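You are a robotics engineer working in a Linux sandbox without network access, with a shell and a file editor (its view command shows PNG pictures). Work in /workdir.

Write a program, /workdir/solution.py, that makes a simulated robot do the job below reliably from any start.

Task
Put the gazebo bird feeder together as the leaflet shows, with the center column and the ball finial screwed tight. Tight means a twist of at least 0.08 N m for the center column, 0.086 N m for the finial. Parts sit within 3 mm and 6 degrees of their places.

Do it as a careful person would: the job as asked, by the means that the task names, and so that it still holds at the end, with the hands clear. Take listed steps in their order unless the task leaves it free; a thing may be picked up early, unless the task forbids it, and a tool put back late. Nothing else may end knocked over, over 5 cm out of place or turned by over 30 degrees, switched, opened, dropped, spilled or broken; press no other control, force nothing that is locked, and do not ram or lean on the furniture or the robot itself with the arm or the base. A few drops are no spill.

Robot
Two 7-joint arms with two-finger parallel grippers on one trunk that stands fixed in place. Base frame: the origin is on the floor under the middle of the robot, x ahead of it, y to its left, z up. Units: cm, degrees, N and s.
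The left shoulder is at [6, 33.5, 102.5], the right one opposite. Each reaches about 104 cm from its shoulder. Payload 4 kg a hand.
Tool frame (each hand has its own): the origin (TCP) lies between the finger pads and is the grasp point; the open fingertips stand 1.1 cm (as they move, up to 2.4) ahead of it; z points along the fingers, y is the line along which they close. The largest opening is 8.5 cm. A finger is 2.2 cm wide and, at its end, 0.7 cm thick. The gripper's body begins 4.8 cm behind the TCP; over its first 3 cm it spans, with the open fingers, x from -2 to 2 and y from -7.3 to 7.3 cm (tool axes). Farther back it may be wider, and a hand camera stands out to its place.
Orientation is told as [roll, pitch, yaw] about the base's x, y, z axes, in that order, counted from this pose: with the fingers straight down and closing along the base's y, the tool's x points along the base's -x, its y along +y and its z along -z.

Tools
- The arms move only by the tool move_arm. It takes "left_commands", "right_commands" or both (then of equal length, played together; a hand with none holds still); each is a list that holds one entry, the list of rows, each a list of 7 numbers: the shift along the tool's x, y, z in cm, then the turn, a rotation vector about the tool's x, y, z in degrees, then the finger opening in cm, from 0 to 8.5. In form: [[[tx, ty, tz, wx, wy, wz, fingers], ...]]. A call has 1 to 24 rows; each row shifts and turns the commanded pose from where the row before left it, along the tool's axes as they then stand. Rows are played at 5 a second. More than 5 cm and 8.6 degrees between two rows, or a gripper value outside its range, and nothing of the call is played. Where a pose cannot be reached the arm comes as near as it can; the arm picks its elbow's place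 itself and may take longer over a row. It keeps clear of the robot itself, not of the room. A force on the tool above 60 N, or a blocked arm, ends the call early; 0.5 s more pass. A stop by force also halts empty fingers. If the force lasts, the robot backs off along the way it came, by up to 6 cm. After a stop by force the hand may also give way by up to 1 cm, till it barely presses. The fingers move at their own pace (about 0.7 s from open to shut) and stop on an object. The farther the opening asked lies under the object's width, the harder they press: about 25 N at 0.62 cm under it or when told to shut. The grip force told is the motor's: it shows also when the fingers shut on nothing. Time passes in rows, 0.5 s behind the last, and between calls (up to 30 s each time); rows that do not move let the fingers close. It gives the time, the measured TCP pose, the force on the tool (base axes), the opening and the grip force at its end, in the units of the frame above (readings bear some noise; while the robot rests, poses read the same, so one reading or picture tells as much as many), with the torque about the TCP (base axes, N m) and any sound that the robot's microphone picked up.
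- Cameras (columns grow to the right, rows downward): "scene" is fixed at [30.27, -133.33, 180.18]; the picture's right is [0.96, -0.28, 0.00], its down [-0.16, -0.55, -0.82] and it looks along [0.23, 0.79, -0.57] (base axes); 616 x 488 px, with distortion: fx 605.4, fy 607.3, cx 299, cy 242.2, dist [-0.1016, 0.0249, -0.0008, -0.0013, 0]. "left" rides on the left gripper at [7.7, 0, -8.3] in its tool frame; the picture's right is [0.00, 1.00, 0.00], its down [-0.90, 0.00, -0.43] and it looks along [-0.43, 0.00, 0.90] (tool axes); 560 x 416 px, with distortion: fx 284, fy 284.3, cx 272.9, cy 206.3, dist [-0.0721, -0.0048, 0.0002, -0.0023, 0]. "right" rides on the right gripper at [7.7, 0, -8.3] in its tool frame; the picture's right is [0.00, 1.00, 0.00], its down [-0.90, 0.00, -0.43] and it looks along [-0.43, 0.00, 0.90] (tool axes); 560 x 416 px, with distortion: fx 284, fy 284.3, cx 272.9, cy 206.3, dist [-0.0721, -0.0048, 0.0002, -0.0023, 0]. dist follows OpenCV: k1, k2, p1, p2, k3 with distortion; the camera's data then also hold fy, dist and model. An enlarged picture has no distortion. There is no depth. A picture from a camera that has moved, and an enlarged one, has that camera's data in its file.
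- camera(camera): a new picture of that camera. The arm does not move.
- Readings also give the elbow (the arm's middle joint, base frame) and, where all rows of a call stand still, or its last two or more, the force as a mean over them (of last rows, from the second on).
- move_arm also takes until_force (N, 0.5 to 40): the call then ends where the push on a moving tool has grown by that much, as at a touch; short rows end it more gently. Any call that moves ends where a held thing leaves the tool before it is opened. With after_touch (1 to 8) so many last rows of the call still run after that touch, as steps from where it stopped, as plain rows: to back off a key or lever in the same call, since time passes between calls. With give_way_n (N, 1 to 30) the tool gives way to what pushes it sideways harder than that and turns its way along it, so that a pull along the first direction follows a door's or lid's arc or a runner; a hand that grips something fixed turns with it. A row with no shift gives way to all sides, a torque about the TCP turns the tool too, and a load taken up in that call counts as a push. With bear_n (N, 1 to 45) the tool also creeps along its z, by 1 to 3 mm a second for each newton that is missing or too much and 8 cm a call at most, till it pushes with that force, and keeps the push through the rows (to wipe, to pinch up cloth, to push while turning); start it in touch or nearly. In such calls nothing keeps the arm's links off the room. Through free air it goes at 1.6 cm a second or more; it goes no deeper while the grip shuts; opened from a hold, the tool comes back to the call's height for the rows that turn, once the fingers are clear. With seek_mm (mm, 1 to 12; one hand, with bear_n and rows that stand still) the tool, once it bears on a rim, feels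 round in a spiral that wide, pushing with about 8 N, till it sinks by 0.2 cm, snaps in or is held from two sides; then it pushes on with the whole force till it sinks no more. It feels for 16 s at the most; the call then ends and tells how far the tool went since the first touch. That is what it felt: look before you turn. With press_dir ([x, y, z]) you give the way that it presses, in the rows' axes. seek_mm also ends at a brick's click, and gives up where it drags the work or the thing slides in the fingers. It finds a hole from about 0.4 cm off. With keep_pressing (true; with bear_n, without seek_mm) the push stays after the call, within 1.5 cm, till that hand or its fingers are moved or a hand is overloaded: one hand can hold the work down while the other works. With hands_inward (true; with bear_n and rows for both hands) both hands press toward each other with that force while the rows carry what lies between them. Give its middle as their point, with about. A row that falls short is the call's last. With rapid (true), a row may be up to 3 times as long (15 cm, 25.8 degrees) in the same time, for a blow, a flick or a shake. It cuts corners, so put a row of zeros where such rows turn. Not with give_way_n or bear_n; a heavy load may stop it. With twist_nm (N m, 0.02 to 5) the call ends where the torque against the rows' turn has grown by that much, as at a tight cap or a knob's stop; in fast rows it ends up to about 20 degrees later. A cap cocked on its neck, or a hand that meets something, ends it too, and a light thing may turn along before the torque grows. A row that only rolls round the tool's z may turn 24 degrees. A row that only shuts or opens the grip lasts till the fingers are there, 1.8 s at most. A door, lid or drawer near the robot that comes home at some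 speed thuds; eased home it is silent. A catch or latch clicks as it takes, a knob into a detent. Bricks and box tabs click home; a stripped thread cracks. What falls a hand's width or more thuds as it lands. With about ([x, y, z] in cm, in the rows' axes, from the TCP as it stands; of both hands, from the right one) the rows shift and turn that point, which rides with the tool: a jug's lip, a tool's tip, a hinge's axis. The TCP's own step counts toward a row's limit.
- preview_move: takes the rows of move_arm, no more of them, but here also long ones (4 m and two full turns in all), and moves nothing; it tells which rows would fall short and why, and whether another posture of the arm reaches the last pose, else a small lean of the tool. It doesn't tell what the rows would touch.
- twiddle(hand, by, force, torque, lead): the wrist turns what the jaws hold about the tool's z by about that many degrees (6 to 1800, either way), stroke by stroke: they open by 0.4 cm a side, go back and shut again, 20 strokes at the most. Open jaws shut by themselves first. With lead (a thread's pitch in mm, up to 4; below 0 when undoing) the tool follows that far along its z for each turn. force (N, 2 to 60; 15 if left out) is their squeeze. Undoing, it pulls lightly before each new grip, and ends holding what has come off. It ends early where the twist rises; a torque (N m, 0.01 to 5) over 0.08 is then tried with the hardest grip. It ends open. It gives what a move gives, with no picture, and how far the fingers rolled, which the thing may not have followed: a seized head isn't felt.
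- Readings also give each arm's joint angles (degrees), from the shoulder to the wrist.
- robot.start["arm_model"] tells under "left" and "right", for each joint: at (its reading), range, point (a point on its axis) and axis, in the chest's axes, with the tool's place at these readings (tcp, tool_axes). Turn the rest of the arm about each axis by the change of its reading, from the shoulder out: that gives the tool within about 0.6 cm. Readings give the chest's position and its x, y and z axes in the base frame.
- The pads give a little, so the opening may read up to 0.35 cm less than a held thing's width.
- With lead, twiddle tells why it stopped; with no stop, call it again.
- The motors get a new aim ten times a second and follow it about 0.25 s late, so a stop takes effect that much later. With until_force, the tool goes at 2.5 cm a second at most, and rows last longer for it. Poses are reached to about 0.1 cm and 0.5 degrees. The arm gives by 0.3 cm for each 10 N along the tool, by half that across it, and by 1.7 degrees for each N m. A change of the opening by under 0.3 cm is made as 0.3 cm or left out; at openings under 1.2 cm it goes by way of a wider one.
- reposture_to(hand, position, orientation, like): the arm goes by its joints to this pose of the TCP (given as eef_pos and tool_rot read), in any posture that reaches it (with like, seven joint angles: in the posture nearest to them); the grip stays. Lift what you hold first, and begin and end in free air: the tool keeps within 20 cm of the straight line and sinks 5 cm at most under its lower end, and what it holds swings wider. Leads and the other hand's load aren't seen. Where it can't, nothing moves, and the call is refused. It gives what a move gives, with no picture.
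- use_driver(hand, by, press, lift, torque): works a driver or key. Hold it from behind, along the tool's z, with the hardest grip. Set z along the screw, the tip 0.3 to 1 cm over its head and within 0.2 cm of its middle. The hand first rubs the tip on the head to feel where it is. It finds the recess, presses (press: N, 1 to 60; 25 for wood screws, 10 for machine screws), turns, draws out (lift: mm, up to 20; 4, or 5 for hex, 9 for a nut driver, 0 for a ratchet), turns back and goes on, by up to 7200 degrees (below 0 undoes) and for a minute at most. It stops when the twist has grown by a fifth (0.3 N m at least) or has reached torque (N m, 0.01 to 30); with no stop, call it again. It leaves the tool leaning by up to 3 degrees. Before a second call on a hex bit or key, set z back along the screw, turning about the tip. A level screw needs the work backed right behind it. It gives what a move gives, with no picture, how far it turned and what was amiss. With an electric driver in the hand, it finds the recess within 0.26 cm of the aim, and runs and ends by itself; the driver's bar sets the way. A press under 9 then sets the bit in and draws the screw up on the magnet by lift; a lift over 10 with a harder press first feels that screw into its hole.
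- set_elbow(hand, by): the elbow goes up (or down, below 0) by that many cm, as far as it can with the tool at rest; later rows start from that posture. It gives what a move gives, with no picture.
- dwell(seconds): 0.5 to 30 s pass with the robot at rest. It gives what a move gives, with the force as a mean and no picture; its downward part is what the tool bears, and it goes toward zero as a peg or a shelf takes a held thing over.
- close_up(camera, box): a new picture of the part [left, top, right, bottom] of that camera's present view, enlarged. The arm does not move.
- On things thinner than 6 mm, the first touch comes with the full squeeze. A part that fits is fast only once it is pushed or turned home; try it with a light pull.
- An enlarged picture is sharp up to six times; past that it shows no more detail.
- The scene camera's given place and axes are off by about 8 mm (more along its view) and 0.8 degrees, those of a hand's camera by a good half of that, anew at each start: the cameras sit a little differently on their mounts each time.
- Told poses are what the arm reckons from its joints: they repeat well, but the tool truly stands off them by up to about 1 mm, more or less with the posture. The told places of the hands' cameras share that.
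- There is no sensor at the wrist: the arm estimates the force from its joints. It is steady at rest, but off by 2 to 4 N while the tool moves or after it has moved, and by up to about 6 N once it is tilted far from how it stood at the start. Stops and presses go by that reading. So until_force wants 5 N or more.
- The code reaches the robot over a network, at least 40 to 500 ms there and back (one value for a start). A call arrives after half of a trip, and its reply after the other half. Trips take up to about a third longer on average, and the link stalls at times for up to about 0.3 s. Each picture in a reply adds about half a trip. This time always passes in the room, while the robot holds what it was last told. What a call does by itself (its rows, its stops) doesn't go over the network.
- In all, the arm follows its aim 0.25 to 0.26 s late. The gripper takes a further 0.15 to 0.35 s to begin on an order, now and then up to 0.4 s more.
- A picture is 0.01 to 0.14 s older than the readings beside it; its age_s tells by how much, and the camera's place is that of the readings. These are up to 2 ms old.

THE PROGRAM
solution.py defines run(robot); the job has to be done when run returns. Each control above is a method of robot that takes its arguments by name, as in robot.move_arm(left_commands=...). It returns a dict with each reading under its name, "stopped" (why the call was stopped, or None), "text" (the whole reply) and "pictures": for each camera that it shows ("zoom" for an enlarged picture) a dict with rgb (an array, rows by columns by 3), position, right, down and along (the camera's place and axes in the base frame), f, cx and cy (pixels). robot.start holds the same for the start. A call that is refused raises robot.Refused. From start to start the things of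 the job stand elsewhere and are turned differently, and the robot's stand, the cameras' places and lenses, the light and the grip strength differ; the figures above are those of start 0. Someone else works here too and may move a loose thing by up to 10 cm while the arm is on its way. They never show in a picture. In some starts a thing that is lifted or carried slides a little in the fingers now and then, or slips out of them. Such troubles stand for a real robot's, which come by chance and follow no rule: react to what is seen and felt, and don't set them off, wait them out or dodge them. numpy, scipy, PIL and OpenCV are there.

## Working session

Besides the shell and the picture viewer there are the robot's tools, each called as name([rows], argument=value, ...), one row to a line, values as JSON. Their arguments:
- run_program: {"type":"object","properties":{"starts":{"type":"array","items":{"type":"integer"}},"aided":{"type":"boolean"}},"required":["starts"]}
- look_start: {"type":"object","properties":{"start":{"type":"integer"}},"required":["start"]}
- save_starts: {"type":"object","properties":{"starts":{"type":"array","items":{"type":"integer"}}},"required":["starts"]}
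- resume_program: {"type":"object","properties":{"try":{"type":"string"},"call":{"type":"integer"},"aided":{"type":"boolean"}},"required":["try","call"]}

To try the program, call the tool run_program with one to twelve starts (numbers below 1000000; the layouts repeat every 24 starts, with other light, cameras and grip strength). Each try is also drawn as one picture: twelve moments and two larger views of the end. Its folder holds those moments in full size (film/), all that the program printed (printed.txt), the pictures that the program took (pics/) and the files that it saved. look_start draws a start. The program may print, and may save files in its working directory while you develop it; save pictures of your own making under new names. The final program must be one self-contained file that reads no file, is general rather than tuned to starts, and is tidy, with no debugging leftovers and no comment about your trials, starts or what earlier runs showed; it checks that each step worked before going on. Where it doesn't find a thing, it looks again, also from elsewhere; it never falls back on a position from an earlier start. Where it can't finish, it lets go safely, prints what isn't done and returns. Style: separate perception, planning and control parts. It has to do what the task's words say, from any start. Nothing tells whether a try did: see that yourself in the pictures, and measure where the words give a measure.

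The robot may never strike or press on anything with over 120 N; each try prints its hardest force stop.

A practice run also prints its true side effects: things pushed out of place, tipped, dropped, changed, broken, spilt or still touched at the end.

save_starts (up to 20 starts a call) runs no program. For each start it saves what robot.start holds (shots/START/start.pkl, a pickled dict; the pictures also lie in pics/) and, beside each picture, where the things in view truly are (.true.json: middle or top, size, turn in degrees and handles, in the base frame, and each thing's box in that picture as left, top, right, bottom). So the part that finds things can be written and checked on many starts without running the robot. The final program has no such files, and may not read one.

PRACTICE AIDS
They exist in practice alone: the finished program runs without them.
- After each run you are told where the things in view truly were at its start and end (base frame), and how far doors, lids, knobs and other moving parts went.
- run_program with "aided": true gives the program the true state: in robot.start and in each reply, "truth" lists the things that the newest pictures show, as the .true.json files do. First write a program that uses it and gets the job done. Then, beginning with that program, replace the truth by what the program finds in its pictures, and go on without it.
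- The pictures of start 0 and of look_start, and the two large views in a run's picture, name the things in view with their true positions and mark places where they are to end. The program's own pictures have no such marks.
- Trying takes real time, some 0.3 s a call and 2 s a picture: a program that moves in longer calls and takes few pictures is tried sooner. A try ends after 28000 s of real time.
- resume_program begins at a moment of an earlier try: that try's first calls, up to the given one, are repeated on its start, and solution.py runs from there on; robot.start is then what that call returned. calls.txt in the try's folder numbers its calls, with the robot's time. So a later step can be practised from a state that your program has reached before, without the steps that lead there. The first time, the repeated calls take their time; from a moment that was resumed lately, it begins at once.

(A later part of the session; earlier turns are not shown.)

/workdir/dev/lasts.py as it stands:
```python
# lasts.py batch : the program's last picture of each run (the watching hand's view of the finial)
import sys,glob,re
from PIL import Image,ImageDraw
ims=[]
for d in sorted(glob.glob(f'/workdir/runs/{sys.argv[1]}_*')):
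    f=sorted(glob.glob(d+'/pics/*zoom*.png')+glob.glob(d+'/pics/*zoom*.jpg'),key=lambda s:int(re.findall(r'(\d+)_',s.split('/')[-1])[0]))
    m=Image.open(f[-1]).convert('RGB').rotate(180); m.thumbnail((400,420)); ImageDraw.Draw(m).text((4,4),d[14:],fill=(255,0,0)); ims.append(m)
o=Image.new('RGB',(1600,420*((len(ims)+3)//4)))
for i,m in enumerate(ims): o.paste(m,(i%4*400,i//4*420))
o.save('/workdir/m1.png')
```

View /workdir/m1.png

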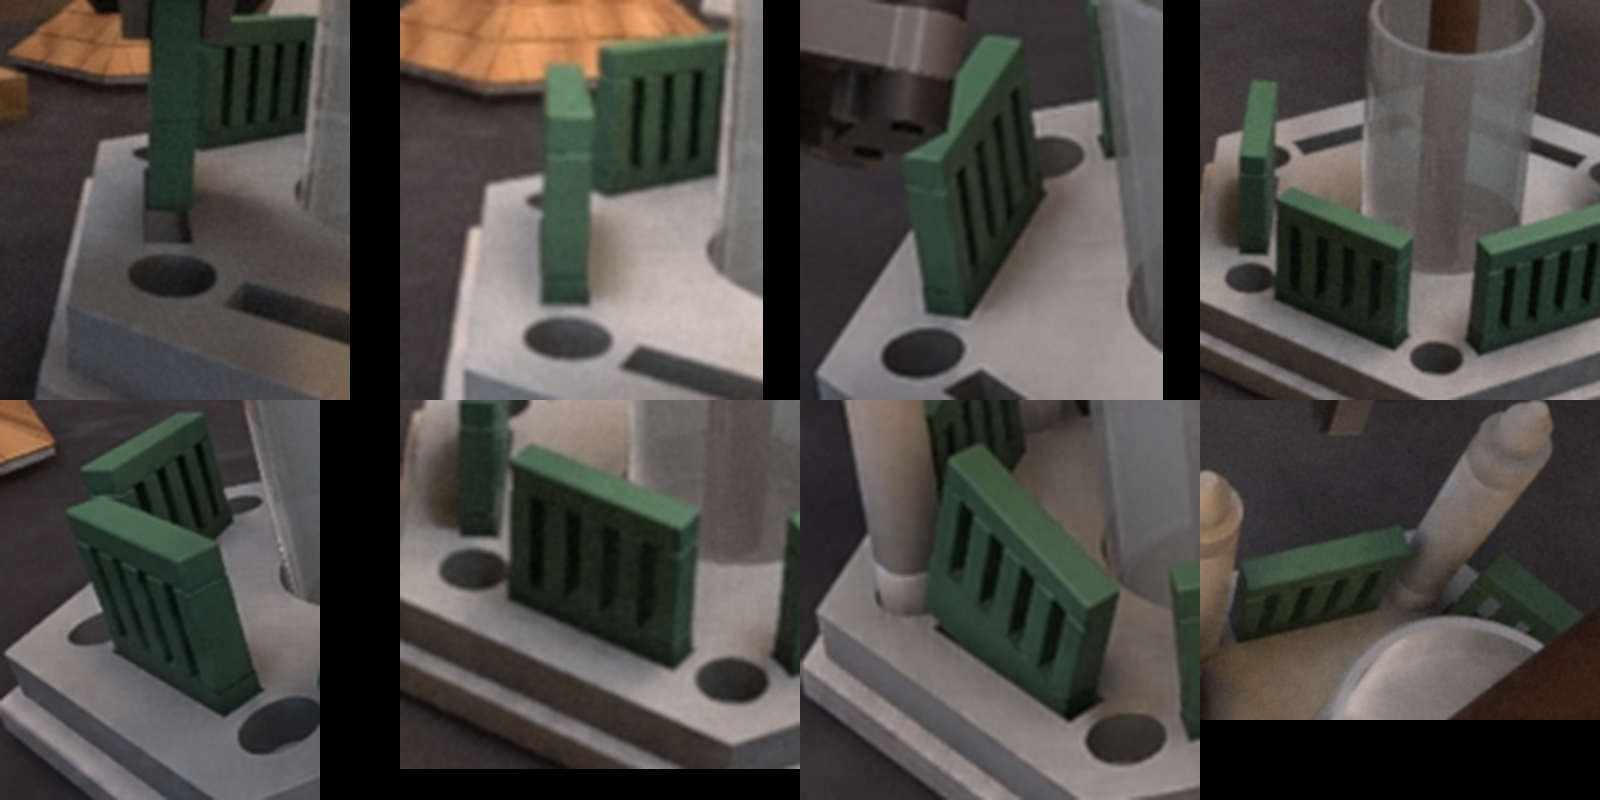

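```bash
cd /workdir && cat > /tmp/c.py <<'E'
from PIL import Image,ImageDraw
o=Image.new('RGB',(1600,800))
for i,n in enumerate((511,554,578,607,618,632,636,643)):
    m=Image.open(f'/workdir/runs/062_start253/pics/{n}_zoom.png').convert('RGB'); W,H=m.size; m=m.crop((W*.22,0,W*.82,W*.6)).resize((400,400),Image.LANCZOS).rotate(180); ImageDraw.Draw(m).text((3,3),str(n),fill=(255,0,0)); o.paste(m,(i%4*400,i//4*400))
o.save('/workdir/m1.png')
E
python3 /tmp/c.py
```

```text
(no output)
```

View /workdir/m1.png

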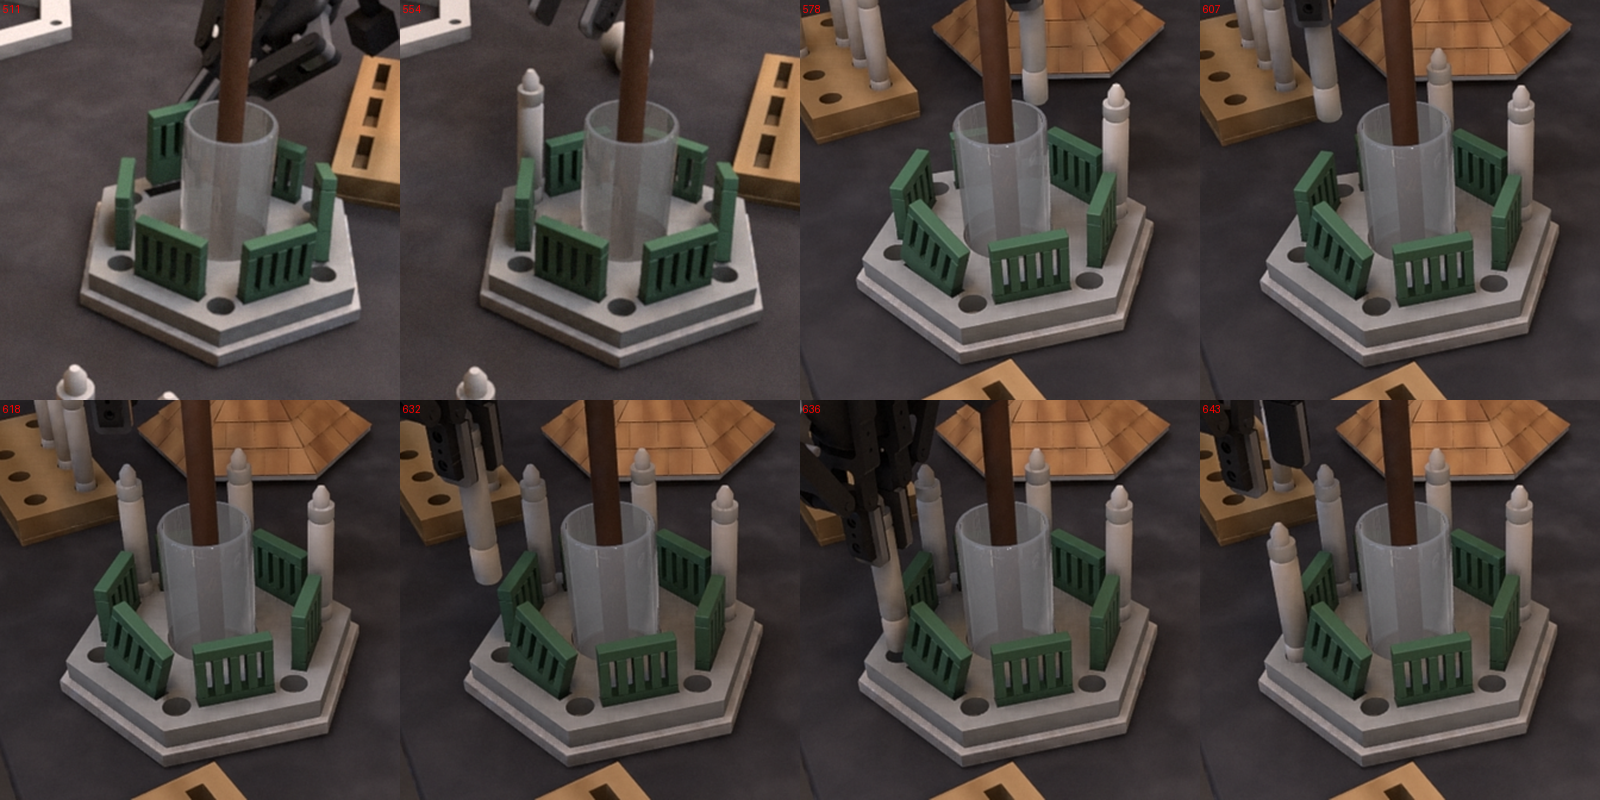

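```bash
cd /workdir; ls; diff -r src /tmp/src_060 && echo same; diff solution.py runs/062_start253/solution.py && echo samesol; python3 dev/lasts.py 062
```

```text
__pycache__
dev
kin0.py
lib0.py
m1.png
m2.png
m3.png
mk.sh
mont.py
pics
pk.py
runs
shots
solution.py
src
start0
tests
tr.py
same
samesol
```

```bash
cd /workdir; cat src/50_job.py
```

```text
# ======================================================================================================
# The job
# ======================================================================================================

LOOKOUTS = [[((64, 16, 102), 85, 5), ((58, 16, 112), 0, 27), ((60, 10, 102), -135, 5)],
            [((52, 34, 103), -100, 5), ((72, 34, 104), 20, 30), ((68, 4, 104), -30, 30)]]
NUDGES = [np.zeros(3)] * 2 + [*(0.08 * heading(np.array([0, 180, 90, 270]))), *(0.16 * heading(SIX_WAYS + 30))]
SEEN, GLIMPSED = 0.45, 0.3
ATTEMPTS = 7
TROUBLES = (Mishap, ValueError, LookupError)


class Job:
    """Knows where everything is, and puts the feeder together step by step.

    A thing is loose, rides in a rack or on the base, or is missing. Strays are parts that have left their first
    place, so that they may have come to lie any way.
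    """

    def __init__(self, robot):
        self.arms = Rig(robot).arms
        self.missing = [Thing(kind, Frame())
                        for kind in (BASE, RING, ROOF, RAILING_RACK, POST_RACK, TUBE, FINIAL, LEAFLET)]
        self.base = self.missing[0]
        self.loose, self.strays = [], set()
        self.steps, self.fitted = list(STEPS), {}
        self.part = self.origin = None
        self.setbacks = 0

    @property
    def things(self):
        return families(self.loose)

    @property
    def step(self):
        return self.steps[0]

    @property
    def seat(self):
        return self.base.frame * self.step.seat

    def spare(self, kind):
        return [thing for thing in self.things if thing.kind is kind and thing not in self.base.riders]

    def carrier(self, part):
        return next(thing for thing in self.loose + self.missing if part in thing.family)

    def single_out(self, part):
        """Count the part as a thing of its own, no longer as a rider."""
        self.strays.add(part)
        if self.carrier(part) is not part:
            self.carrier(part).riders.remove(part)
            self.loose.append(part)

    # Looking

    def look_around(self, lookouts):
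        views, lowest = [], self.seat.out(self.step.kind.shape.corners)[:, 2].max() + 5
        for side, arm in self.arms.items():
            if not arm.load:
                home = tool_frame(parked(side).p, 0)
                for (x, y, z), azimuth, tilt in lookouts:
                    if azimuth < 0 < arm.tool.yaw * SIDES[side] - 90:
                        arm.glide(home, 4.5)
                    arm.glide(tool_frame((x, y * SIDES[side], max(z, lowest)), azimuth * SIDES[side], tilt), 4.5)
                    views.append(arm.look())
                arm.glide(home, 4.5)
                arm.park(self.things)
        return views

    def look_closely(self, thing):
        """Views of a thing and of what lies around it, from all sides."""
        views, things = [], self.things + [thing]
        for side, arm in self.arms.items():
            if not arm.load:
                for lookout in plan_tour(side, thing, [view.camera.p for view in views], things, arm.other.limbs):
                    arm.travel(lookout, things)
                    views.append(arm.look(np.vstack([thing.skin + shift for shift in polygon(7, 0)])))
                arm.park(things)
        return [view for view in views if view]

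    def survey(self):
        """Calibrate the cameras and find the kit."""
        for arm in self.arms.values():
            arm.reposture()
        views = self.look_around(LOOKOUTS[0])
        calibrate(views)
        self.take_stock(views)

    def take_stock(self, views):
        """See which things are still in their places, and look for the others, also from elsewhere."""
        resting = [thing for thing in self.loose if all(thing is not arm.load for arm in self.arms.values())]
        for thing in resting:
            share, count = confirm(thing, views, self.things)
            if self.may_have_fallen(thing) or share < SEEN and (count > 30 or thing is self.part):
                self.loose.remove(thing)
                self.missing.append(thing)
        if not self.find_missing(views) and not self.find_missing(views + self.look_around(LOOKOUTS[1])):
            self.strays.update(thing for thing in resting if thing in self.missing and not thing.kind.contents)
            raise Mishap(f"the {self.missing[0].kind.name} is nowhere to be seen")
        rider = self.lost_rider(views)
        if rider:
            if rider in self.fitted:
                self.steps.insert(0, self.fitted.pop(rider))
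            self.single_out(rider)
            self.take_stock(views)

    def lost_rider(self, views):
        """The part in work if it has left its rack, or one of those fitted last that has left its seat, or None."""
        if self.part and self.part not in self.loose and support([self.part], views, self.things)[0] < GLIMPSED:
            return self.part
        for part in [part for part in self.base.riders if part.kind is self.base.riders[-1].kind]:
            share, count = support([part], views, self.things)
            if share < 0.2 and count > 100:
                return part
        return None

    def may_have_fallen(self, thing):
        return thing in self.strays and thing is not self.base and (thing is self.part or thing in self.missing)

    def find_missing(self, views):
        for thing in sorted(self.missing, key=lambda thing: (self.may_have_fallen(thing), -len(thing.skin))):
            last_seen = thing.frame
            share = find(thing, views, self.things)
            if self.may_have_fallen(thing):
                share = self.trace(thing, last_seen, views)
            if share >= SEEN:
                self.missing.remove(thing)
                self.loose.append(thing)
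            else:
                thing.move_to(last_seen)
        return not self.missing

    def trace(self, part, start, views):
        """Find out how a part has landed: roughly from the views, and then from close by. Gives its support."""
        hints, overviews = [part.frame, start], views[::len(LOOKOUTS[0])]
        if part is self.part:
            hints += [self.origin, self.seat, self.seat.shifted(UP * self.step.thread)]
        if find_fallen(part, start, hints, views, self.things) < SEEN:
            part.move_to(start.shifted(UP * -headroom(part.kind.shape, start)))
        return find_fallen(part, start, hints, self.look_closely(part) + overviews, self.things)

    def observe(self, arm):
        """Views of the base and the part in work: from the working hand, and from the other where it sees them.

        The other hand looks from afar, so its view is shifted to agree with the working hand's about the base.
        """
        watcher = arm.other
        lookout = plan_lookout(watcher.side, watcher.tool, self.part, self.things + [arm.hand], arm.limbs)
        if lookout is not None:
            watcher.glide(lookout)
        points = skins([self.part] + self.base.family)
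        close, distant = arm.look(points), watcher.look(points)
        if distant:
            distant.shift(watcher.squint)
        if close and distant:
            gap = disagreement(self.base, [close, distant], self.things)
            distant.shift(gap)
            watcher.squint += gap
        return [view for view in (close, distant) if view]

    def track_base(self, views, *guesses):
        track([(Guess.resting(self.base, 0.15, 1), Guess.resting(self.base, 0.8, 12)), *guesses], views, self.things)
        if support(self.base.family, views, self.things)[0] < SEEN:
            raise Mishap("the base is not where it was")

    def measure(self, arm):
        """See how the held part stands to the base."""
        views = self.observe(arm)
        self.track_base(views, arm.load_guesses)
        if find_held(arm.load, arm.tool, views, self.things) < GLIMPSED:
            raise Mishap(f"the {arm.load.kind.name} sits oddly in the fingers")

    def inspect(self, arm):
        """See that the part stands over its seat, and give how high."""
        part, views = self.part, self.observe(arm)
        height = part.frame.p[2] - self.seat.p[2]
        self.track_base(views)
        part.move_to(self.seat.shifted(UP * height))
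        upright = Guess(part, part.frame, (0.06, 0.06, 0.3, 0.4, 0.4, 1))
        if self.step.thread:
            search(upright, views, self.things)
        else:
            track([(upright, Guess(part, part.frame, (0.2, 0.2, 0.6, 3, 3, 3)))], views, self.things)
        if support([part], views, self.things)[0] < GLIMPSED or not self.seated(part):
            raise Mishap(f"the {part.kind.name} does not sit in its place")
        return part.frame.p[2] - self.seat.p[2]

    def seated(self, part):
        """Whether the part sits in the present step's seat, or on its thread if it has one."""
        offset = self.seat.inverse() * part.frame
        return max(length(offset.p[:2]), abs(offset.p[2])) < 0.27 + self.step.thread and arccos(offset.z[2]) < 5

    # Handling

    def approach(self, transfer):
        """Go to a part, look where exactly it is, and bring the fingers to it."""
        arm, part = self.arms[transfer.side], transfer.part
        carrier, hold = self.carrier(part), part.frame.inverse() * transfer.pick
        self.part, self.origin, self.setbacks = part, part.frame, 0
        arm.other.park(self.things)
        arm.opening = transfer.grasp.opening
        arm.travel(transfer.pick * STAND_OFF, self.things)
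        arm.raise_elbow()
        views = [arm.look(np.vstack([part.skin, near(skins(carrier.family), part.middle, 9)]))]
        track([(Guess.resting(carrier, 0.15, 1), Guess.resting(carrier, 0.8, 6))], views, self.things)
        if support(carrier.family, views, self.things)[0] < SEEN:
            raise Mishap(f"the {part.kind.name} is not where it was")
        arm.close_in(part.frame * hold, transfer.grasp)
        return arm

    def take(self, transfer):
        part, hold = transfer.part, transfer.part.frame.inverse() * transfer.pick
        arm = self.approach(transfer)
        if not arm.grip():
            raise Mishap(f"the fingers did not close on the {part.kind.name}")
        self.single_out(part)
        miss = arm.tool.inverse() * part.frame * hold
        part.move_to(arm.tool * Frame(miss.p * (1, 0, 1), turn(turn_of(miss.R) * Y_AXIS)) * hold.inverse())
        arm.load = part
        return arm

    def placing(self, arm, goal, rise):
        place = plan_place(arm.side, arm.tool, arm.load, arm.grasp, goal, rise, self.things)
        if place is None:
            raise Mishap(f"the {arm.load.kind.name} sits too badly in the fingers")
        return place

    def carry(self, arm, place, rise):
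        arm.travel(place.shifted(UP * rise), self.things)
        arm.raise_elbow()

    def fetch(self, transfer, rise):
        arm = self.take(transfer)
        arm.glide(arm.tool.shifted(UP * LIFT), 0.7)
        self.carry(arm, transfer.place, rise)
        return arm

    def set_down(self, arm, goal):
        """Lower the held part onto the table, and leave it there. One that keeps touching early is left even so."""
        part, known = arm.load, True
        if part is not self.base:
            views = self.observe(arm)
            track([arm.load_guesses], views, self.things)
            known = find_held(part, arm.tool, views, self.things) > GLIMPSED
            self.carry(arm, self.placing(arm, goal, LIFT), LIFT)
        place = self.placing(arm, goal, 0).shifted(UP * -0.1)
        early = not (arm.feel(place, 7, 0.3) or arm.feel(place, 7, 0.3)) and arm.tool.p[2] > place.p[2] + 1
        if early and known and self.setbacks < 3:
            raise Mishap(f"the {part.kind.name} does not come down onto the table")
        arm.leave()
        part.move_to(goal)
        if early or not known:
            raise Mishap(f"the {part.kind.name} may have come down any way")

    def put_down(self, arm):
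        goal = plan_put_down(arm.side, arm.tool, arm.load, arm.grasp, self.things)
        if goal is None:
            raise Mishap(f"there is no room to put the {arm.load.kind.name} down")
        self.carry(arm, self.placing(arm, goal, LIFT), LIFT)
        self.set_down(arm, goal)

    def insert(self, arm):
        """Lower the held part onto its seat, looking again and trying a hair aside where it catches."""
        part, step = arm.load, self.step
        poise = step.engage + 0.7
        self.measure(arm)
        place = self.placing(arm, self.seat, step.entry)
        arm.travel(place.shifted(UP * step.entry), self.things)
        for height in (step.entry - 0.6, poise):
            station = place.shifted(UP * height)
            if not (arm.feel(station, 8) or arm.feel(station, 6)):
                raise Mishap(f"the {part.kind.name} met something on its way down")
        for nudge in NUDGES:
            self.measure(arm)
            place = self.placing(arm, self.seat, step.entry).shifted(nudge)
            foot = (place * arm.tool.inverse() * part.frame).p
            arm.glide(place.shifted(UP * (poise - 0.15)), 0.4)
            arm.glide(arm.tool.shifted(foot + UP * (step.engage + 0.2) - part.frame.p), 0.2)
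            arm.feel(arm.tool.shifted(foot - UP * 0.25 - part.frame.p), 6, 0.15)
            if self.seated(part):
                return arm.leave()
            arm.glide(arm.tool.shifted(UP * max(poise + foot[2] - part.frame.p[2], 0.7)), 0.4)
        raise Mishap(f"the {part.kind.name} does not go into its seat")

    def screw(self):
        """Turn the part down in rounds, until it has had its due turns and has given three signs of being tight.

        A sign is a round on the seat that takes it no deeper, or that takes the twist asked for more than the first.
        """
        step, plan = self.step, plan_strokes(self.part, self.things)
        if plan is None:
            raise Mishap(f"no hand can turn the {step.kind.name}")
        side, grasp, hold, sweep = plan
        arm = self.arms[side]
        arm.other.park(self.things)
        arm.opening = grasp.opening
        self.carry(arm, Frame(self.part.frame.p) * spin(-sweep) * hold * STAND_OFF, 0)
        height, turns, due, signs, torques = self.inspect(arm), 0, 0, 0, []
        while turns < step.turns + 8:
            axis, far = Frame(self.seat.p + UP * height), height > 0.25
            if far or not turns:
                due = turns + step.turns * height / step.thread + 1
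            strokes = round((720 if far else 360) / sweep)
            arm.close_in(axis * spin(-sweep) * hold, grasp)
            torques.append(arm.wind(axis, hold, sweep, strokes))
            arm.leave()
            turns += strokes * sweep / 360
            before, height = height, self.inspect(arm)
            if height < 0.2:
                signs += int(before - height < 0.04) + int(torques[-1] - torques[0] > step.twist)
            if signs >= 3 and turns >= due:
                return
        raise Mishap(f"the {step.kind.name} does not screw down")

    # The order of work

    def make_room(self):
        """Shift the base to where the arms reach it well, with the finial out of its way."""
        shift = plan_site(self.base, self.steps, [t for t in self.things if t.kind is not FINIAL])
        cleared = self.clear_site(shift.goal if shift else self.base.frame)
        if not cleared:
            shift = plan_site(self.base, self.steps, self.things)
        if shift:
            arm = self.take(shift)
            arm.glide(arm.tool.shifted(UP * 0.6), 0.3)
            arm.glide((shift.goal * self.base.frame.inverse() * arm.tool).shifted(UP * 0.6), 1.0)
            self.set_down(arm, shift.goal)
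            if not cleared:
                self.clear_site(shift.goal)

    def clear_site(self, site):
        """Set the finial aside if the base would meet it on its way to the site or hem it in. Tells if it is clear."""
        last, (finial,) = STEPS[-1], self.spare(FINIAL)
        swept = [Thing(BASE, frame) for frame in between(self.base.frame, site, 3)]
        later = swept + [t for t in self.things if t is not finial and t not in self.base.family] \
            + [Thing(step.kind, site * step.seat) for step in STEPS[:-1]]
        direct = clearance(FINIAL.shape, finial.frame[None], skins(swept))[0] > 2.5 \
            and plan_step([last], site, later, [finial])
        if direct and direct.cost < 4:
            return True
        return self.set_aside(finial, site * last.seat, last.entry, later) or bool(direct)

    def set_aside(self, part, goal, rise, later, limit=np.inf):
        transfer = plan_aside(part, goal, rise, self.things, later, limit)
        if transfer:
            self.set_down(self.fetch(transfer, LIFT), transfer.goal)
        return bool(transfer)

    def rake(self, part):
        """Draw a fallen part into the open, and see where it has come to rest. Tells whether that could be tried."""
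        transfer = plan_rake(part, self.things)
        if transfer:
            arm = self.approach(transfer)
            start = arm.tool
            self.single_out(part)
            arm.feel(start.shifted(transfer.place.p - transfer.pick.p), 12, 0.3)
            part.move(Frame(arm.tool.p - start.p))
            self.recover()
        return bool(transfer)

    def lay_anew(self, part, direct=None):
        """Bring a part to where it is easier to fetch than by the direct transfer. Tells whether it could be tried."""
        if part in self.loose and not at_hand(part, self.things):
            return self.rake(part)
        others = [thing for thing in self.things if thing is not part]
        return self.set_aside(part, self.seat, self.step.entry, others, direct.cost - 1 if direct else np.inf)

    def plan_fetch(self):
        """How to fetch the next part, a stray first. Where that is hard, it is laid anew or the base is shifted."""
        parts = self.spare(self.step.kind)
        for part in [part for part in parts if part in self.strays]:
            for tries_left in (2, 1, 0):
                transfer = plan_step(self.steps[:1], self.base.frame, self.things, [part])
                easy = transfer and transfer.cost < 5
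                if easy or not (tries_left and astray(part) and self.lay_anew(part, transfer)):
                    break
            if transfer:
                return transfer
        for limit, remedy in ((7, self.make_room), (np.inf, lambda: self.lay_anew(parts[0])), (np.inf, None)):
            transfer = plan_step(self.steps, self.base.frame, self.things, parts)
            if transfer and transfer.cost < limit:
                return transfer
            if remedy:
                remedy()
        raise Mishap(f"no hand can bring the {self.step.kind.name} to its seat")

    def fit_part(self):
        """Bring the next part to its seat, screw it down if it has a thread, and see that it sits there."""
        step, sitting = self.step, [part for part in self.spare(self.step.kind) if self.seated(part)]
        arm = next((arm for arm in self.arms.values() if arm.load), self.arms["left"])
        if arm.load:
            self.carry(arm, self.placing(arm, self.seat, step.entry), step.entry)
        elif sitting:
            self.part = sitting[0]
        else:
            arm = self.fetch(self.plan_fetch(), step.entry)
        if arm.load:
            self.insert(arm)
        if step.turns:
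            self.screw()
        else:
            self.inspect(arm)
        self.part.move_to(self.seat)
        self.loose.remove(self.part)
        self.base.riders.append(self.part)
        self.fitted[self.part] = self.steps.pop(0)
        self.part = None

    def withdraw(self):
        """Bring both hands up and out of the way. A part that is only being carried stays in its hand."""
        for arm in sorted(self.arms.values(), key=lambda arm: arm.tool.p[2]):
            if arm.grasp and arm.load in (None, self.base):
                arm.leave()
            arm.rise()
            arm.park(self.things)

    def recover(self):
        """After a mishap: withdraw, see where everything is now, and put down a part that gives trouble again."""
        self.withdraw()
        self.take_stock(self.look_around(LOOKOUTS[0]))
        self.setbacks += 1
        for arm in self.arms.values():
            if arm.load and (self.setbacks > 1 or arm.load.kind is not self.step.kind):
                self.put_down(arm)

    def persist(self, action):
        for attempt in range(1, ATTEMPTS + 1):
            try:
                if attempt > 1:
                    self.recover()
                return action()
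            except TROUBLES as trouble:
                if attempt == ATTEMPTS:
                    raise
                print(f"Looking again, as {trouble}.")

    def assemble(self):
        while self.steps:
            self.persist(self.fit_part)

    def stand_clear(self):
        """End with empty hands, away from the work."""
        for _ in range(5):
            self.setbacks += 1
            with contextlib.suppress(*TROUBLES):
                self.withdraw()
                for arm in self.arms.values():
                    if arm.load:
                        self.put_down(arm)
                        self.withdraw()
                return

    def run(self):
        try:
            self.persist(self.survey)
            self.persist(self.make_room)
            self.assemble()
            print("The bird feeder is put together.")
        except TROUBLES as trouble:
            print(f"Stopped, as {trouble}. Not done: {', '.join(step.kind.name for step in self.steps)}.")
        self.stand_clear()


def run(robot):
    Job(robot).run()
```

View /workdir/m1.png

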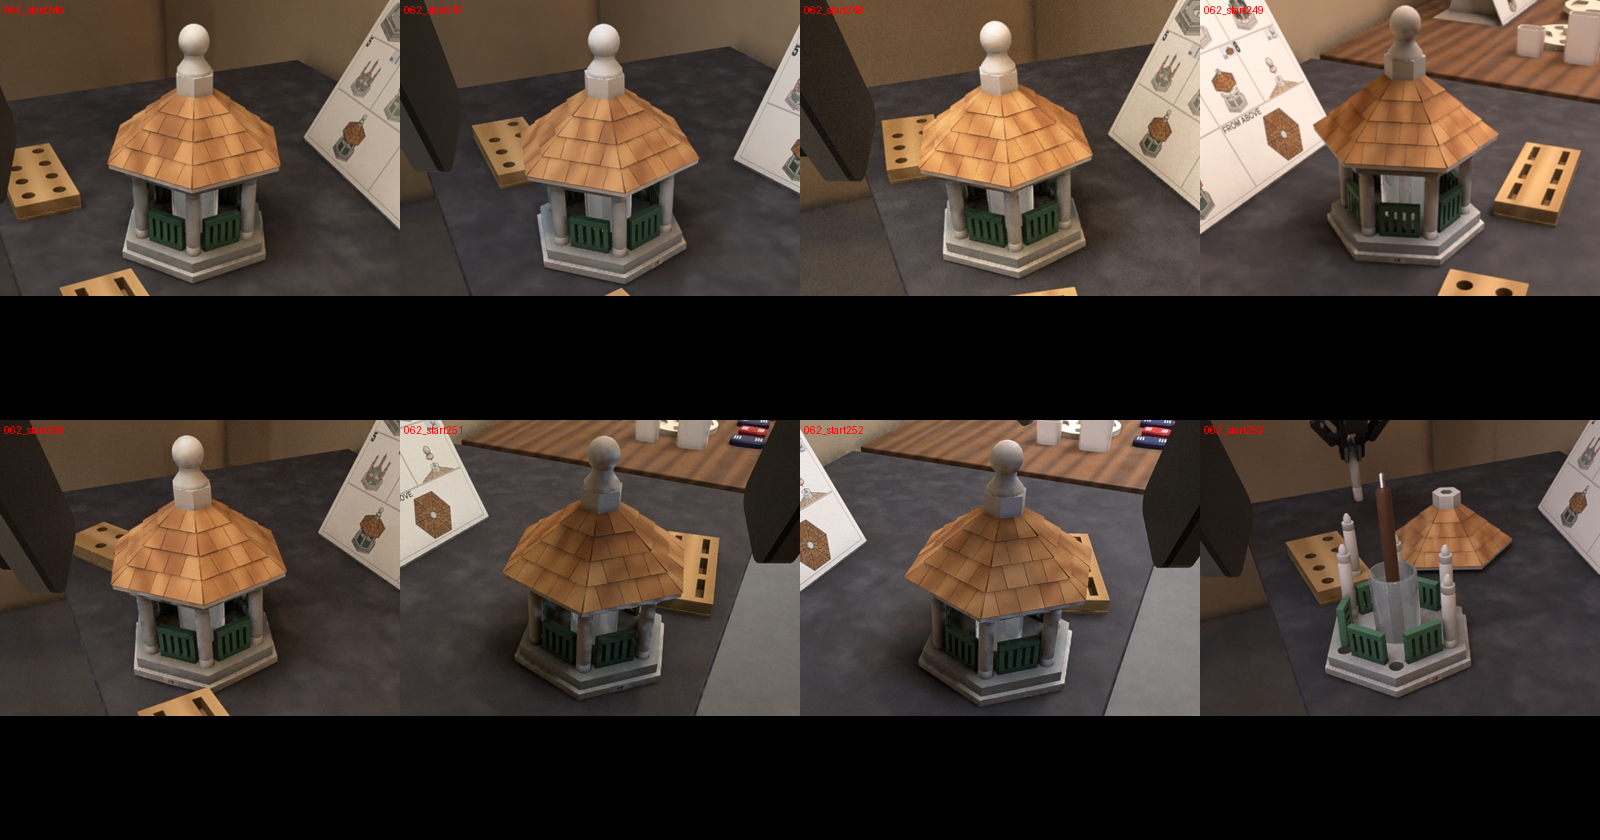

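```bash
cd /workdir; cat src/10_kit.py; cat runs/062_start253/printed.txt; ls runs/062_start253; cat dev/pics.py
```

```text
# ======================================================================================================
# The kit's shapes. A part's origin is the middle of its foot; a hexagon has a corner on its x axis.
# ======================================================================================================

TABLE, TABLE_FRONT = 74.0, 48.0
TABLE_BESIDE_RACKS = 47.0  # the table reaches at least this far to each side from midway between the racks
SIX_WAYS = np.arange(0.0, 360.0, 60.0)
FLOOR = 1.2
POST_SEATS = Frame(polygon(7.2, FLOOR))
RAILING_SEATS = Frame.upright(6.235 * heading(SIX_WAYS + 30) + UP * FLOOR, SIX_WAYS + 120)


def base_shape():
    shape = Shape().prism(polygon(10, 0), polygon(10, FLOOR)).prism(polygon(9.4, FLOOR), polygon(9.4, 2.6))
    for hole, slot in zip(polygon(7.2, 2.6), RAILING_SEATS):
        shape.circle(hole, 0.85).loop(slot.out(rectangle(-2.36, 2.36, -0.51, 0.51, 2.6 - FLOOR)))
    return shape.circle(UP * 2.6, 2.89)


def column_shape():
    shape = Shape().cone(0.8, 0, 0.8, 18.8).cone(0.8, 18.8, 0.5, 19.3).cone(0.3, 19.3, 0.3, 20.7)
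    for z, radius in ((0, 0.8), (18.8, 0.8), (19.3, 0.5), (19.3, 0.3), (20.75, 0.23)):
        shape.circle(UP * z, radius)
    return shape


def tube_shape():
    return Shape().cone(2.8, 0, 2.8, 9.6).circle(UP * 0, 2.8).circle(UP * 9.6, 2.8).circle(UP * 9.6, 2.5)


def railing_shape():
    shape = Shape().prism(*box(-2.3, 2.3, -0.45, 0.45, 0, 5.4))
    for x, y in itertools.product((-1.7, -1.3, -0.7, -0.3, 0.3, 0.7, 1.3, 1.7), (-0.45, 0.45)):
        shape.line(np.array([x, y, 2.05]), np.array([x, y, 4.7]))
    return shape


def post_shape():
    shape = Shape().cone(0.8, 0, 0.8, 9.6).cone(0.45, 9.6, 0.45, 10.3).cone(0.45, 10.3, 0.2, 10.8)
    for z, radius in ((0, 0.8), (9.6, 0.8), (10.3, 0.45), (10.8, 0.2)):
        shape.circle(UP * z, radius)
    return shape


def ring_shape():
    shape = Shape()
    rims = np.array([polygon(radius, z) for radius in (8.8, 5.6) for z in (0, 1.4)])
    for rim in rims:
        shape.loop(rim)
    for i, hole in enumerate(polygon(7.2, 1.4)):
        shape.solid(rims[:, [i - 1, i]].reshape(-1, 3)).circle(hole, 0.59)
    return shape


def roof_shape():
    shape = Shape().prism(polygon(10.8, 1.3), polygon(2.2, 7.4)).prism(polygon(2.2, 7.4), polygon(2.2, 9.4))
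    shape.solid(np.vstack([polygon(10.7, 0.8), polygon(10.7, 1.3)]))
    shape.solid(np.vstack([polygon(5.5, 0), polygon(5.5, 0.8)]))
    return shape.loop(polygon(1.0, 9.4))


def finial_shape():
    shape = Shape().cone(1.8, 0, 1.8, 0.4).cone(1.8, 0.4, 1.05, 1.35).cone(1.05, 1.35, 1.05, 1.8).ball(1.6, 3.1)
    return shape.circle(UP * 0, 1.8).circle(UP * 0.4, 1.8)


def leaflet_shape():
    """A board that stands on its long edge and leans back."""
    sheet = Frame(R=turn(Y_AXIS * -60)).out(np.vstack(box(0.2, 29.9, -21.05, 21.05, 0, -0.1)))
    return Shape().loop(sheet[:4]).solid(sheet)


def lying(height, dip=0.0):
    """Placement over the table of a part on its side, with its top end dipping by that angle."""
    return Frame(UP * height, turn(X_AXIS * (90 + dip)))


@dataclass(eq=False)
class Kind:
    """A sort of thing: its looks, the turn about z that leaves it alike (0: any), and the ways it can rest."""
    name: str
    shape: Shape
    colour: str
    period: float
    rests: tuple = (Frame(),)
    contents: tuple = ()


BASE = Kind("base", base_shape(), "white", 60)
COLUMN = Kind("center column", column_shape(), "brown", 0, (lying(0.8), Frame()))
TUBE = Kind("seed tube", tube_shape(), "glass", 0, (Frame(), lying(2.8)))
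RAILING_ON_END = Frame((-2.7, 0, 2.3), turn(Y_AXIS * 90))
RAILING = Kind("railing", railing_shape(), "green", 180, (lying(0.45), Frame(), RAILING_ON_END))
POST = Kind("post", post_shape(), "white", 0, (lying(0.8), Frame()))
RING = Kind("eave ring", ring_shape(), "white", 60)
ROOF = Kind("roof", roof_shape(), "wood", 60)
FINIAL = Kind("finial", finial_shape(), "white", 0, (lying(1.83, 4.2), Frame()))
LEAFLET = Kind("leaflet", leaflet_shape(), "white", 360)
RAILING_RACK = Kind("railing rack", Shape().prism(*box(-9.7, 9.7, -4.1, 4.1, 0, 2.35)), "wood", 180, contents=tuple(
    (RAILING, Frame((x, y, 0.6))) for x in (-6.2, 0, 6.2) for y in (-2.2, 2.2)))
POST_RACK = Kind("post rack", Shape().prism(*box(-11.2, 6.85, -4.3, 4.3, 0, 2.3)), "wood", 360, contents=(
    (COLUMN, Frame((-8.95, 2.1, 0.6))), *((POST, Frame((x, y, 0.6))) for x in (-4.4, 0, 4.4) for y in (-2.1, 2.1))))


def centred(kind, rest):
    """The resting placement, shifted so that the thing's middle lies over the origin."""
    return rest.shifted(-rest.out(kind.shape.skin).mean(0) * (1, 1, 0))


def rest_yaws(kind, rest, step):
    """The turns on the table in which a thing resting so looks different. The leaflet faces its reader."""
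    if kind is LEAFLET:
        return np.arange(-45, 46, step)
    return np.arange(0, max(kind.period, 1) if rest.z[2] > 0.9 else 360, step)


def headroom(shape, frames):
    return frames.out(shape.corners)[..., 2].min(-1) - TABLE


def grounded(shape, frame):
    """The placement, put on the table if it is just over or under it."""
    gap = headroom(shape, frame)
    return frame.shifted(UP * -gap * (gap < 0.3))


def fingertip(opening):
    """How far the fingertips stand ahead of the TCP."""
    return np.interp(opening, (0, 3, 5.6, 8.5), (2.4, 2.3, 1.95, 1.1))


@functools.cache
def hand_kind(opening):
    """The gripper with its camera and the wrist, in the tool frame."""
    tip, gap = fingertip(opening), opening / 2
    shape = Shape().cone(4.6, -36, 4.6, -20).cone(4.0, -20, 3.8, -9.7)
    shape.solid(np.vstack([rectangle(-1.6, 1.6, -1.7, 1.7, -4.8), rectangle(-1.6, 1.6, -5, 5, -9.7)]))
    blocks = [(-5.5, -3, -1.7, 1.7, -11.7, -7.8), (6.3, 10.1, -1.7, 1.7, -11.3, -7.8), (3, 7, -1, 1, -12.2, -9.5),
              (3.6, 8.7, -4.7, 4.7, -17, -13.3)]
    linkage = np.array([(1.2, gap, tip - 3.6), (1.2, gap + 1.35, tip - 3.6), (1.4, gap + 3.05, tip - 4.4),
                        (1.5, 6.5 + 0.16 * gap, tip - 9), (1.5, 6, tip - 10.3), (1.95, 0.7 * gap + 1, tip - 5.6),
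                        (1.95, 1, -8.5)])
    for side in (1, -1):
        blocks += [(-1.1, 1.1, side * gap, side * (gap + 0.75), tip - 0.6, tip),
                   (-1.1, 1.1, side * gap, side * (gap + 1.35), tip - 3.6, tip - 0.6)]
        shape.solid(np.vstack([linkage * (1, side, 1), linkage * (-1, side, 1)]))
    for block in blocks:
        shape.solid(np.vstack(box(*block)))
    return Kind("hand", shape, "black", 360)


class Thing:
    """A thing in the room. Those that sit in it are its riders and move with it."""

    def __init__(self, kind, frame):
        self.kind, self.frame = kind, frame
        self.riders = [Thing(content, frame * seat) for content, seat in kind.contents]

    @property
    def family(self):
        return [self] + self.riders

    @property
    def skin(self):
        return self.frame.out(self.kind.shape.skin)

    @property
    def middle(self):
        skin = self.skin
        return (skin.min(0) + skin.max(0)) / 2

    def move(self, motion):
        motion = Frame(motion.p, turn(turn_of(motion.R)))  # keeps rounding errors from building up
        for thing in self.family:
            thing.frame = motion * thing.frame

    def move_to(self, frame):
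        self.move(frame * self.frame.inverse())


def families(things):
    return [member for thing in things for member in thing.family]


Looking again, as the post does not go into its seat.
Looking again, as the post does not go into its seat.
Looking again, as the post does not go into its seat.
Looking again, as the post does not go into its seat.
Looking again, as the post does not go into its seat.
Looking again, as the post does not go into its seat.
Stopped, as the post does not go into its seat. Not done: post, post, eave ring, roof, finial.
calls.txt
film
film.png
pics
printed.txt
solution.py
# pics.py run cols size n... : labelled montage of a clean run's pictures
import sys
from PIL import Image,ImageDraw
run,cols,S=sys.argv[1],int(sys.argv[2]),int(sys.argv[3]); ns=sys.argv[4:]
o=Image.new('RGB',(S*cols,S*((len(ns)+cols-1)//cols)))
for i,n in enumerate(ns):
    m=Image.open(f'/workdir/runs/{run}/pics/{int(n):03d}_zoom.png').convert('RGB'); k=S/max(m.size); m=m.resize((int(m.width*k),int(m.height*k)),Image.LANCZOS)
    ImageDraw.Draw(m).text((3,3),n,fill=(255,0,0)); o.paste(m,(i%cols*S,i//cols*S))
o.save('/workdir/m1.png')
```

```bash
cd /workdir; head -5 runs/062_start253/calls.txt; wc -l runs/062_start253/calls.txt; sed -n 560,700p runs/062_start253/calls.txt | cut -c1-170; ls runs/062_start253/pics | grep zoom.png | awk -F_ '$1>=570 && $1<=680' | tr '\n' ' '
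```

```text
1 1.9 s move_arm
2 6.7 s move_arm
3 9.7 s reposture_to
4 12.8 s reposture_to
5 15.9 s reposture_to
1338 runs/062_start253/calls.txt
560 1278.7 s close_up
561 1279.3 s close_up
562 1284.5 s set_elbow
563 1287.0 s move_arm
564 1287.4 s close_up
565 1291.0 s move_arm
566 1292.7 s move_arm
567 1294.0 s move_arm
568 1295.5 s move_arm
569 1297.8 s move_arm
570 1301.2 s move_arm
571 1305.1 s move_arm
572 1308.0 s move_arm
573 1308.5 s close_up
574 1309.1 s close_up
575 1312.4 s move_arm
576 1315.3 s move_arm
577 1315.8 s close_up
578 1316.4 s close_up
579 1319.4 s move_arm
580 1321.3 s move_arm
581 1324.8 s move_arm
582 1326.7 s move_arm
583 1329.4 s move_arm
584 1329.9 s close_up
585 1330.5 s close_up
586 1334.9 s set_elbow
587 1338.1 s move_arm
588 1340.3 s move_arm
589 1342.6 s move_arm
590 1344.5 s set_elbow
591 1344.9 s close_up
592 1348.3 s move_arm
593 1350.0 s move_arm
594 1351.3 s move_arm
595 1353.1 s move_arm
596 1355.4 s move_arm
597 1362.0 s move_arm
598 1365.1 s move_arm
599 1368.2 s move_arm
600 1371.3 s move_arm
601 1373.8 s move_arm
602 1374.3 s close_up
603 1374.9 s close_up
604 1377.9 s move_arm
605 1380.6 s move_arm
606 1381.0 s close_up
607 1381.6 s close_up
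608 1384.3 s move_arm
609 1386.2 s move_arm
610 1388.4 s move_arm
611 1390.3 s move_arm
612 1390.7 s close_up
613 1391.4 s close_up
614 1394.2 s move_arm
615 1396.1 s move_arm
616 1398.4 s move_arm
617 1400.3 s move_arm
618 1400.8 s close_up
619 1401.4 s close_up
620 1404.3 s move_arm
621 1406.2 s move_arm
622 1408.2 s move_arm
623 1410.1 s move_arm
624 1410.6 s close_up
625 1411.2 s close_up
626 1415.0 s move_arm
627 1417.1 s move_arm
628 1419.1 s move_arm
629 1421.0 s move_arm
630 1421.5 s close_up
631 1422.1 s close_up
632 1425.1 s move_arm
633 1427.0 s move_arm
634 1428.9 s move_arm
635 1430.8 s move_arm
636 1431.3 s close_up
637 1432.0 s close_up
638 1435.2 s move_arm
639 1437.2 s move_arm
640 1439.1 s move_arm
641 1441.0 s move_arm
642 1441.5 s close_up
643 1442.2 s close_up
644 1445.1 s move_arm
645 1447.1 s move_arm
646 1449.5 s move_arm
647 1451.5 s move_arm
648 1452.0 s close_up
649 1452.6 s close_up
650 1456.1 s move_arm
651 1458.2 s move_arm
652 1460.4 s move_arm
653 1462.3 s move_arm
654 1462.7 s close_up
655 1463.3 s close_up
656 1467.1 s move_arm
657 1469.2 s move_arm
658 1471.2 s move_arm
659 1473.1 s move_arm
660 1473.6 s close_up
661 1474.2 s close_up
662 1477.1 s move_arm
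663 1479.0 s move_arm
664 1481.2 s move_arm
665 1483.2 s move_arm
666 1483.6 s close_up
667 1484.2 s close_up
668 1487.3 s move_arm
669 1489.3 s move_arm
670 1491.2 s move_arm
671 1493.1 s move_arm
672 1493.6 s close_up
673 1494.2 s close_up
674 1497.2 s move_arm
675 1499.1 s move_arm
676 1501.0 s move_arm
677 1503.0 s move_arm
678 1506.7 s move_arm
679 1511.6 s move_arm
680 1514.7 s move_arm
681 1518.0 s move_arm
682 1520.7 s move_arm
683 1523.1 s move_arm
684 1527.0 s move_arm
685 1528.2 s set_elbow
686 1531.7 s move_arm
687 1532.0 s close_up
688 1536.5 s move_arm
689 1537.0 s close_up
690 1541.9 s move_arm
691 1542.3 s close_up
692 1547.3 s move_arm
693 1549.7 s move_arm
694 1552.0 s move_arm
695 1554.3 s move_arm
696 1556.5 s set_elbow
697 1564.7 s move_arm
698 1568.0 s move_arm
699 1570.7 s move_arm
700 1574.2 s move_arm
577_zoom.png 578_zoom.png 582_zoom.png 583_zoom.png 589_zoom.png 590_zoom.png 597_zoom.png 606_zoom.png 607_zoom.png 610_zoom.png 611_zoom.png 617_zoom.png 618_zoom.png 621_zoom.png 631_zoom.png 632_zoom.png 635_zoom.png 636_zoom.png 642_zoom.png 643_zoom.png 649_zoom.png 661_zoom.png 662_zoom.png 665_zoom.png 666_zoom.png 671_zoom.png 672_zoom.png 677_zoom.png 678_zoom.png 
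```

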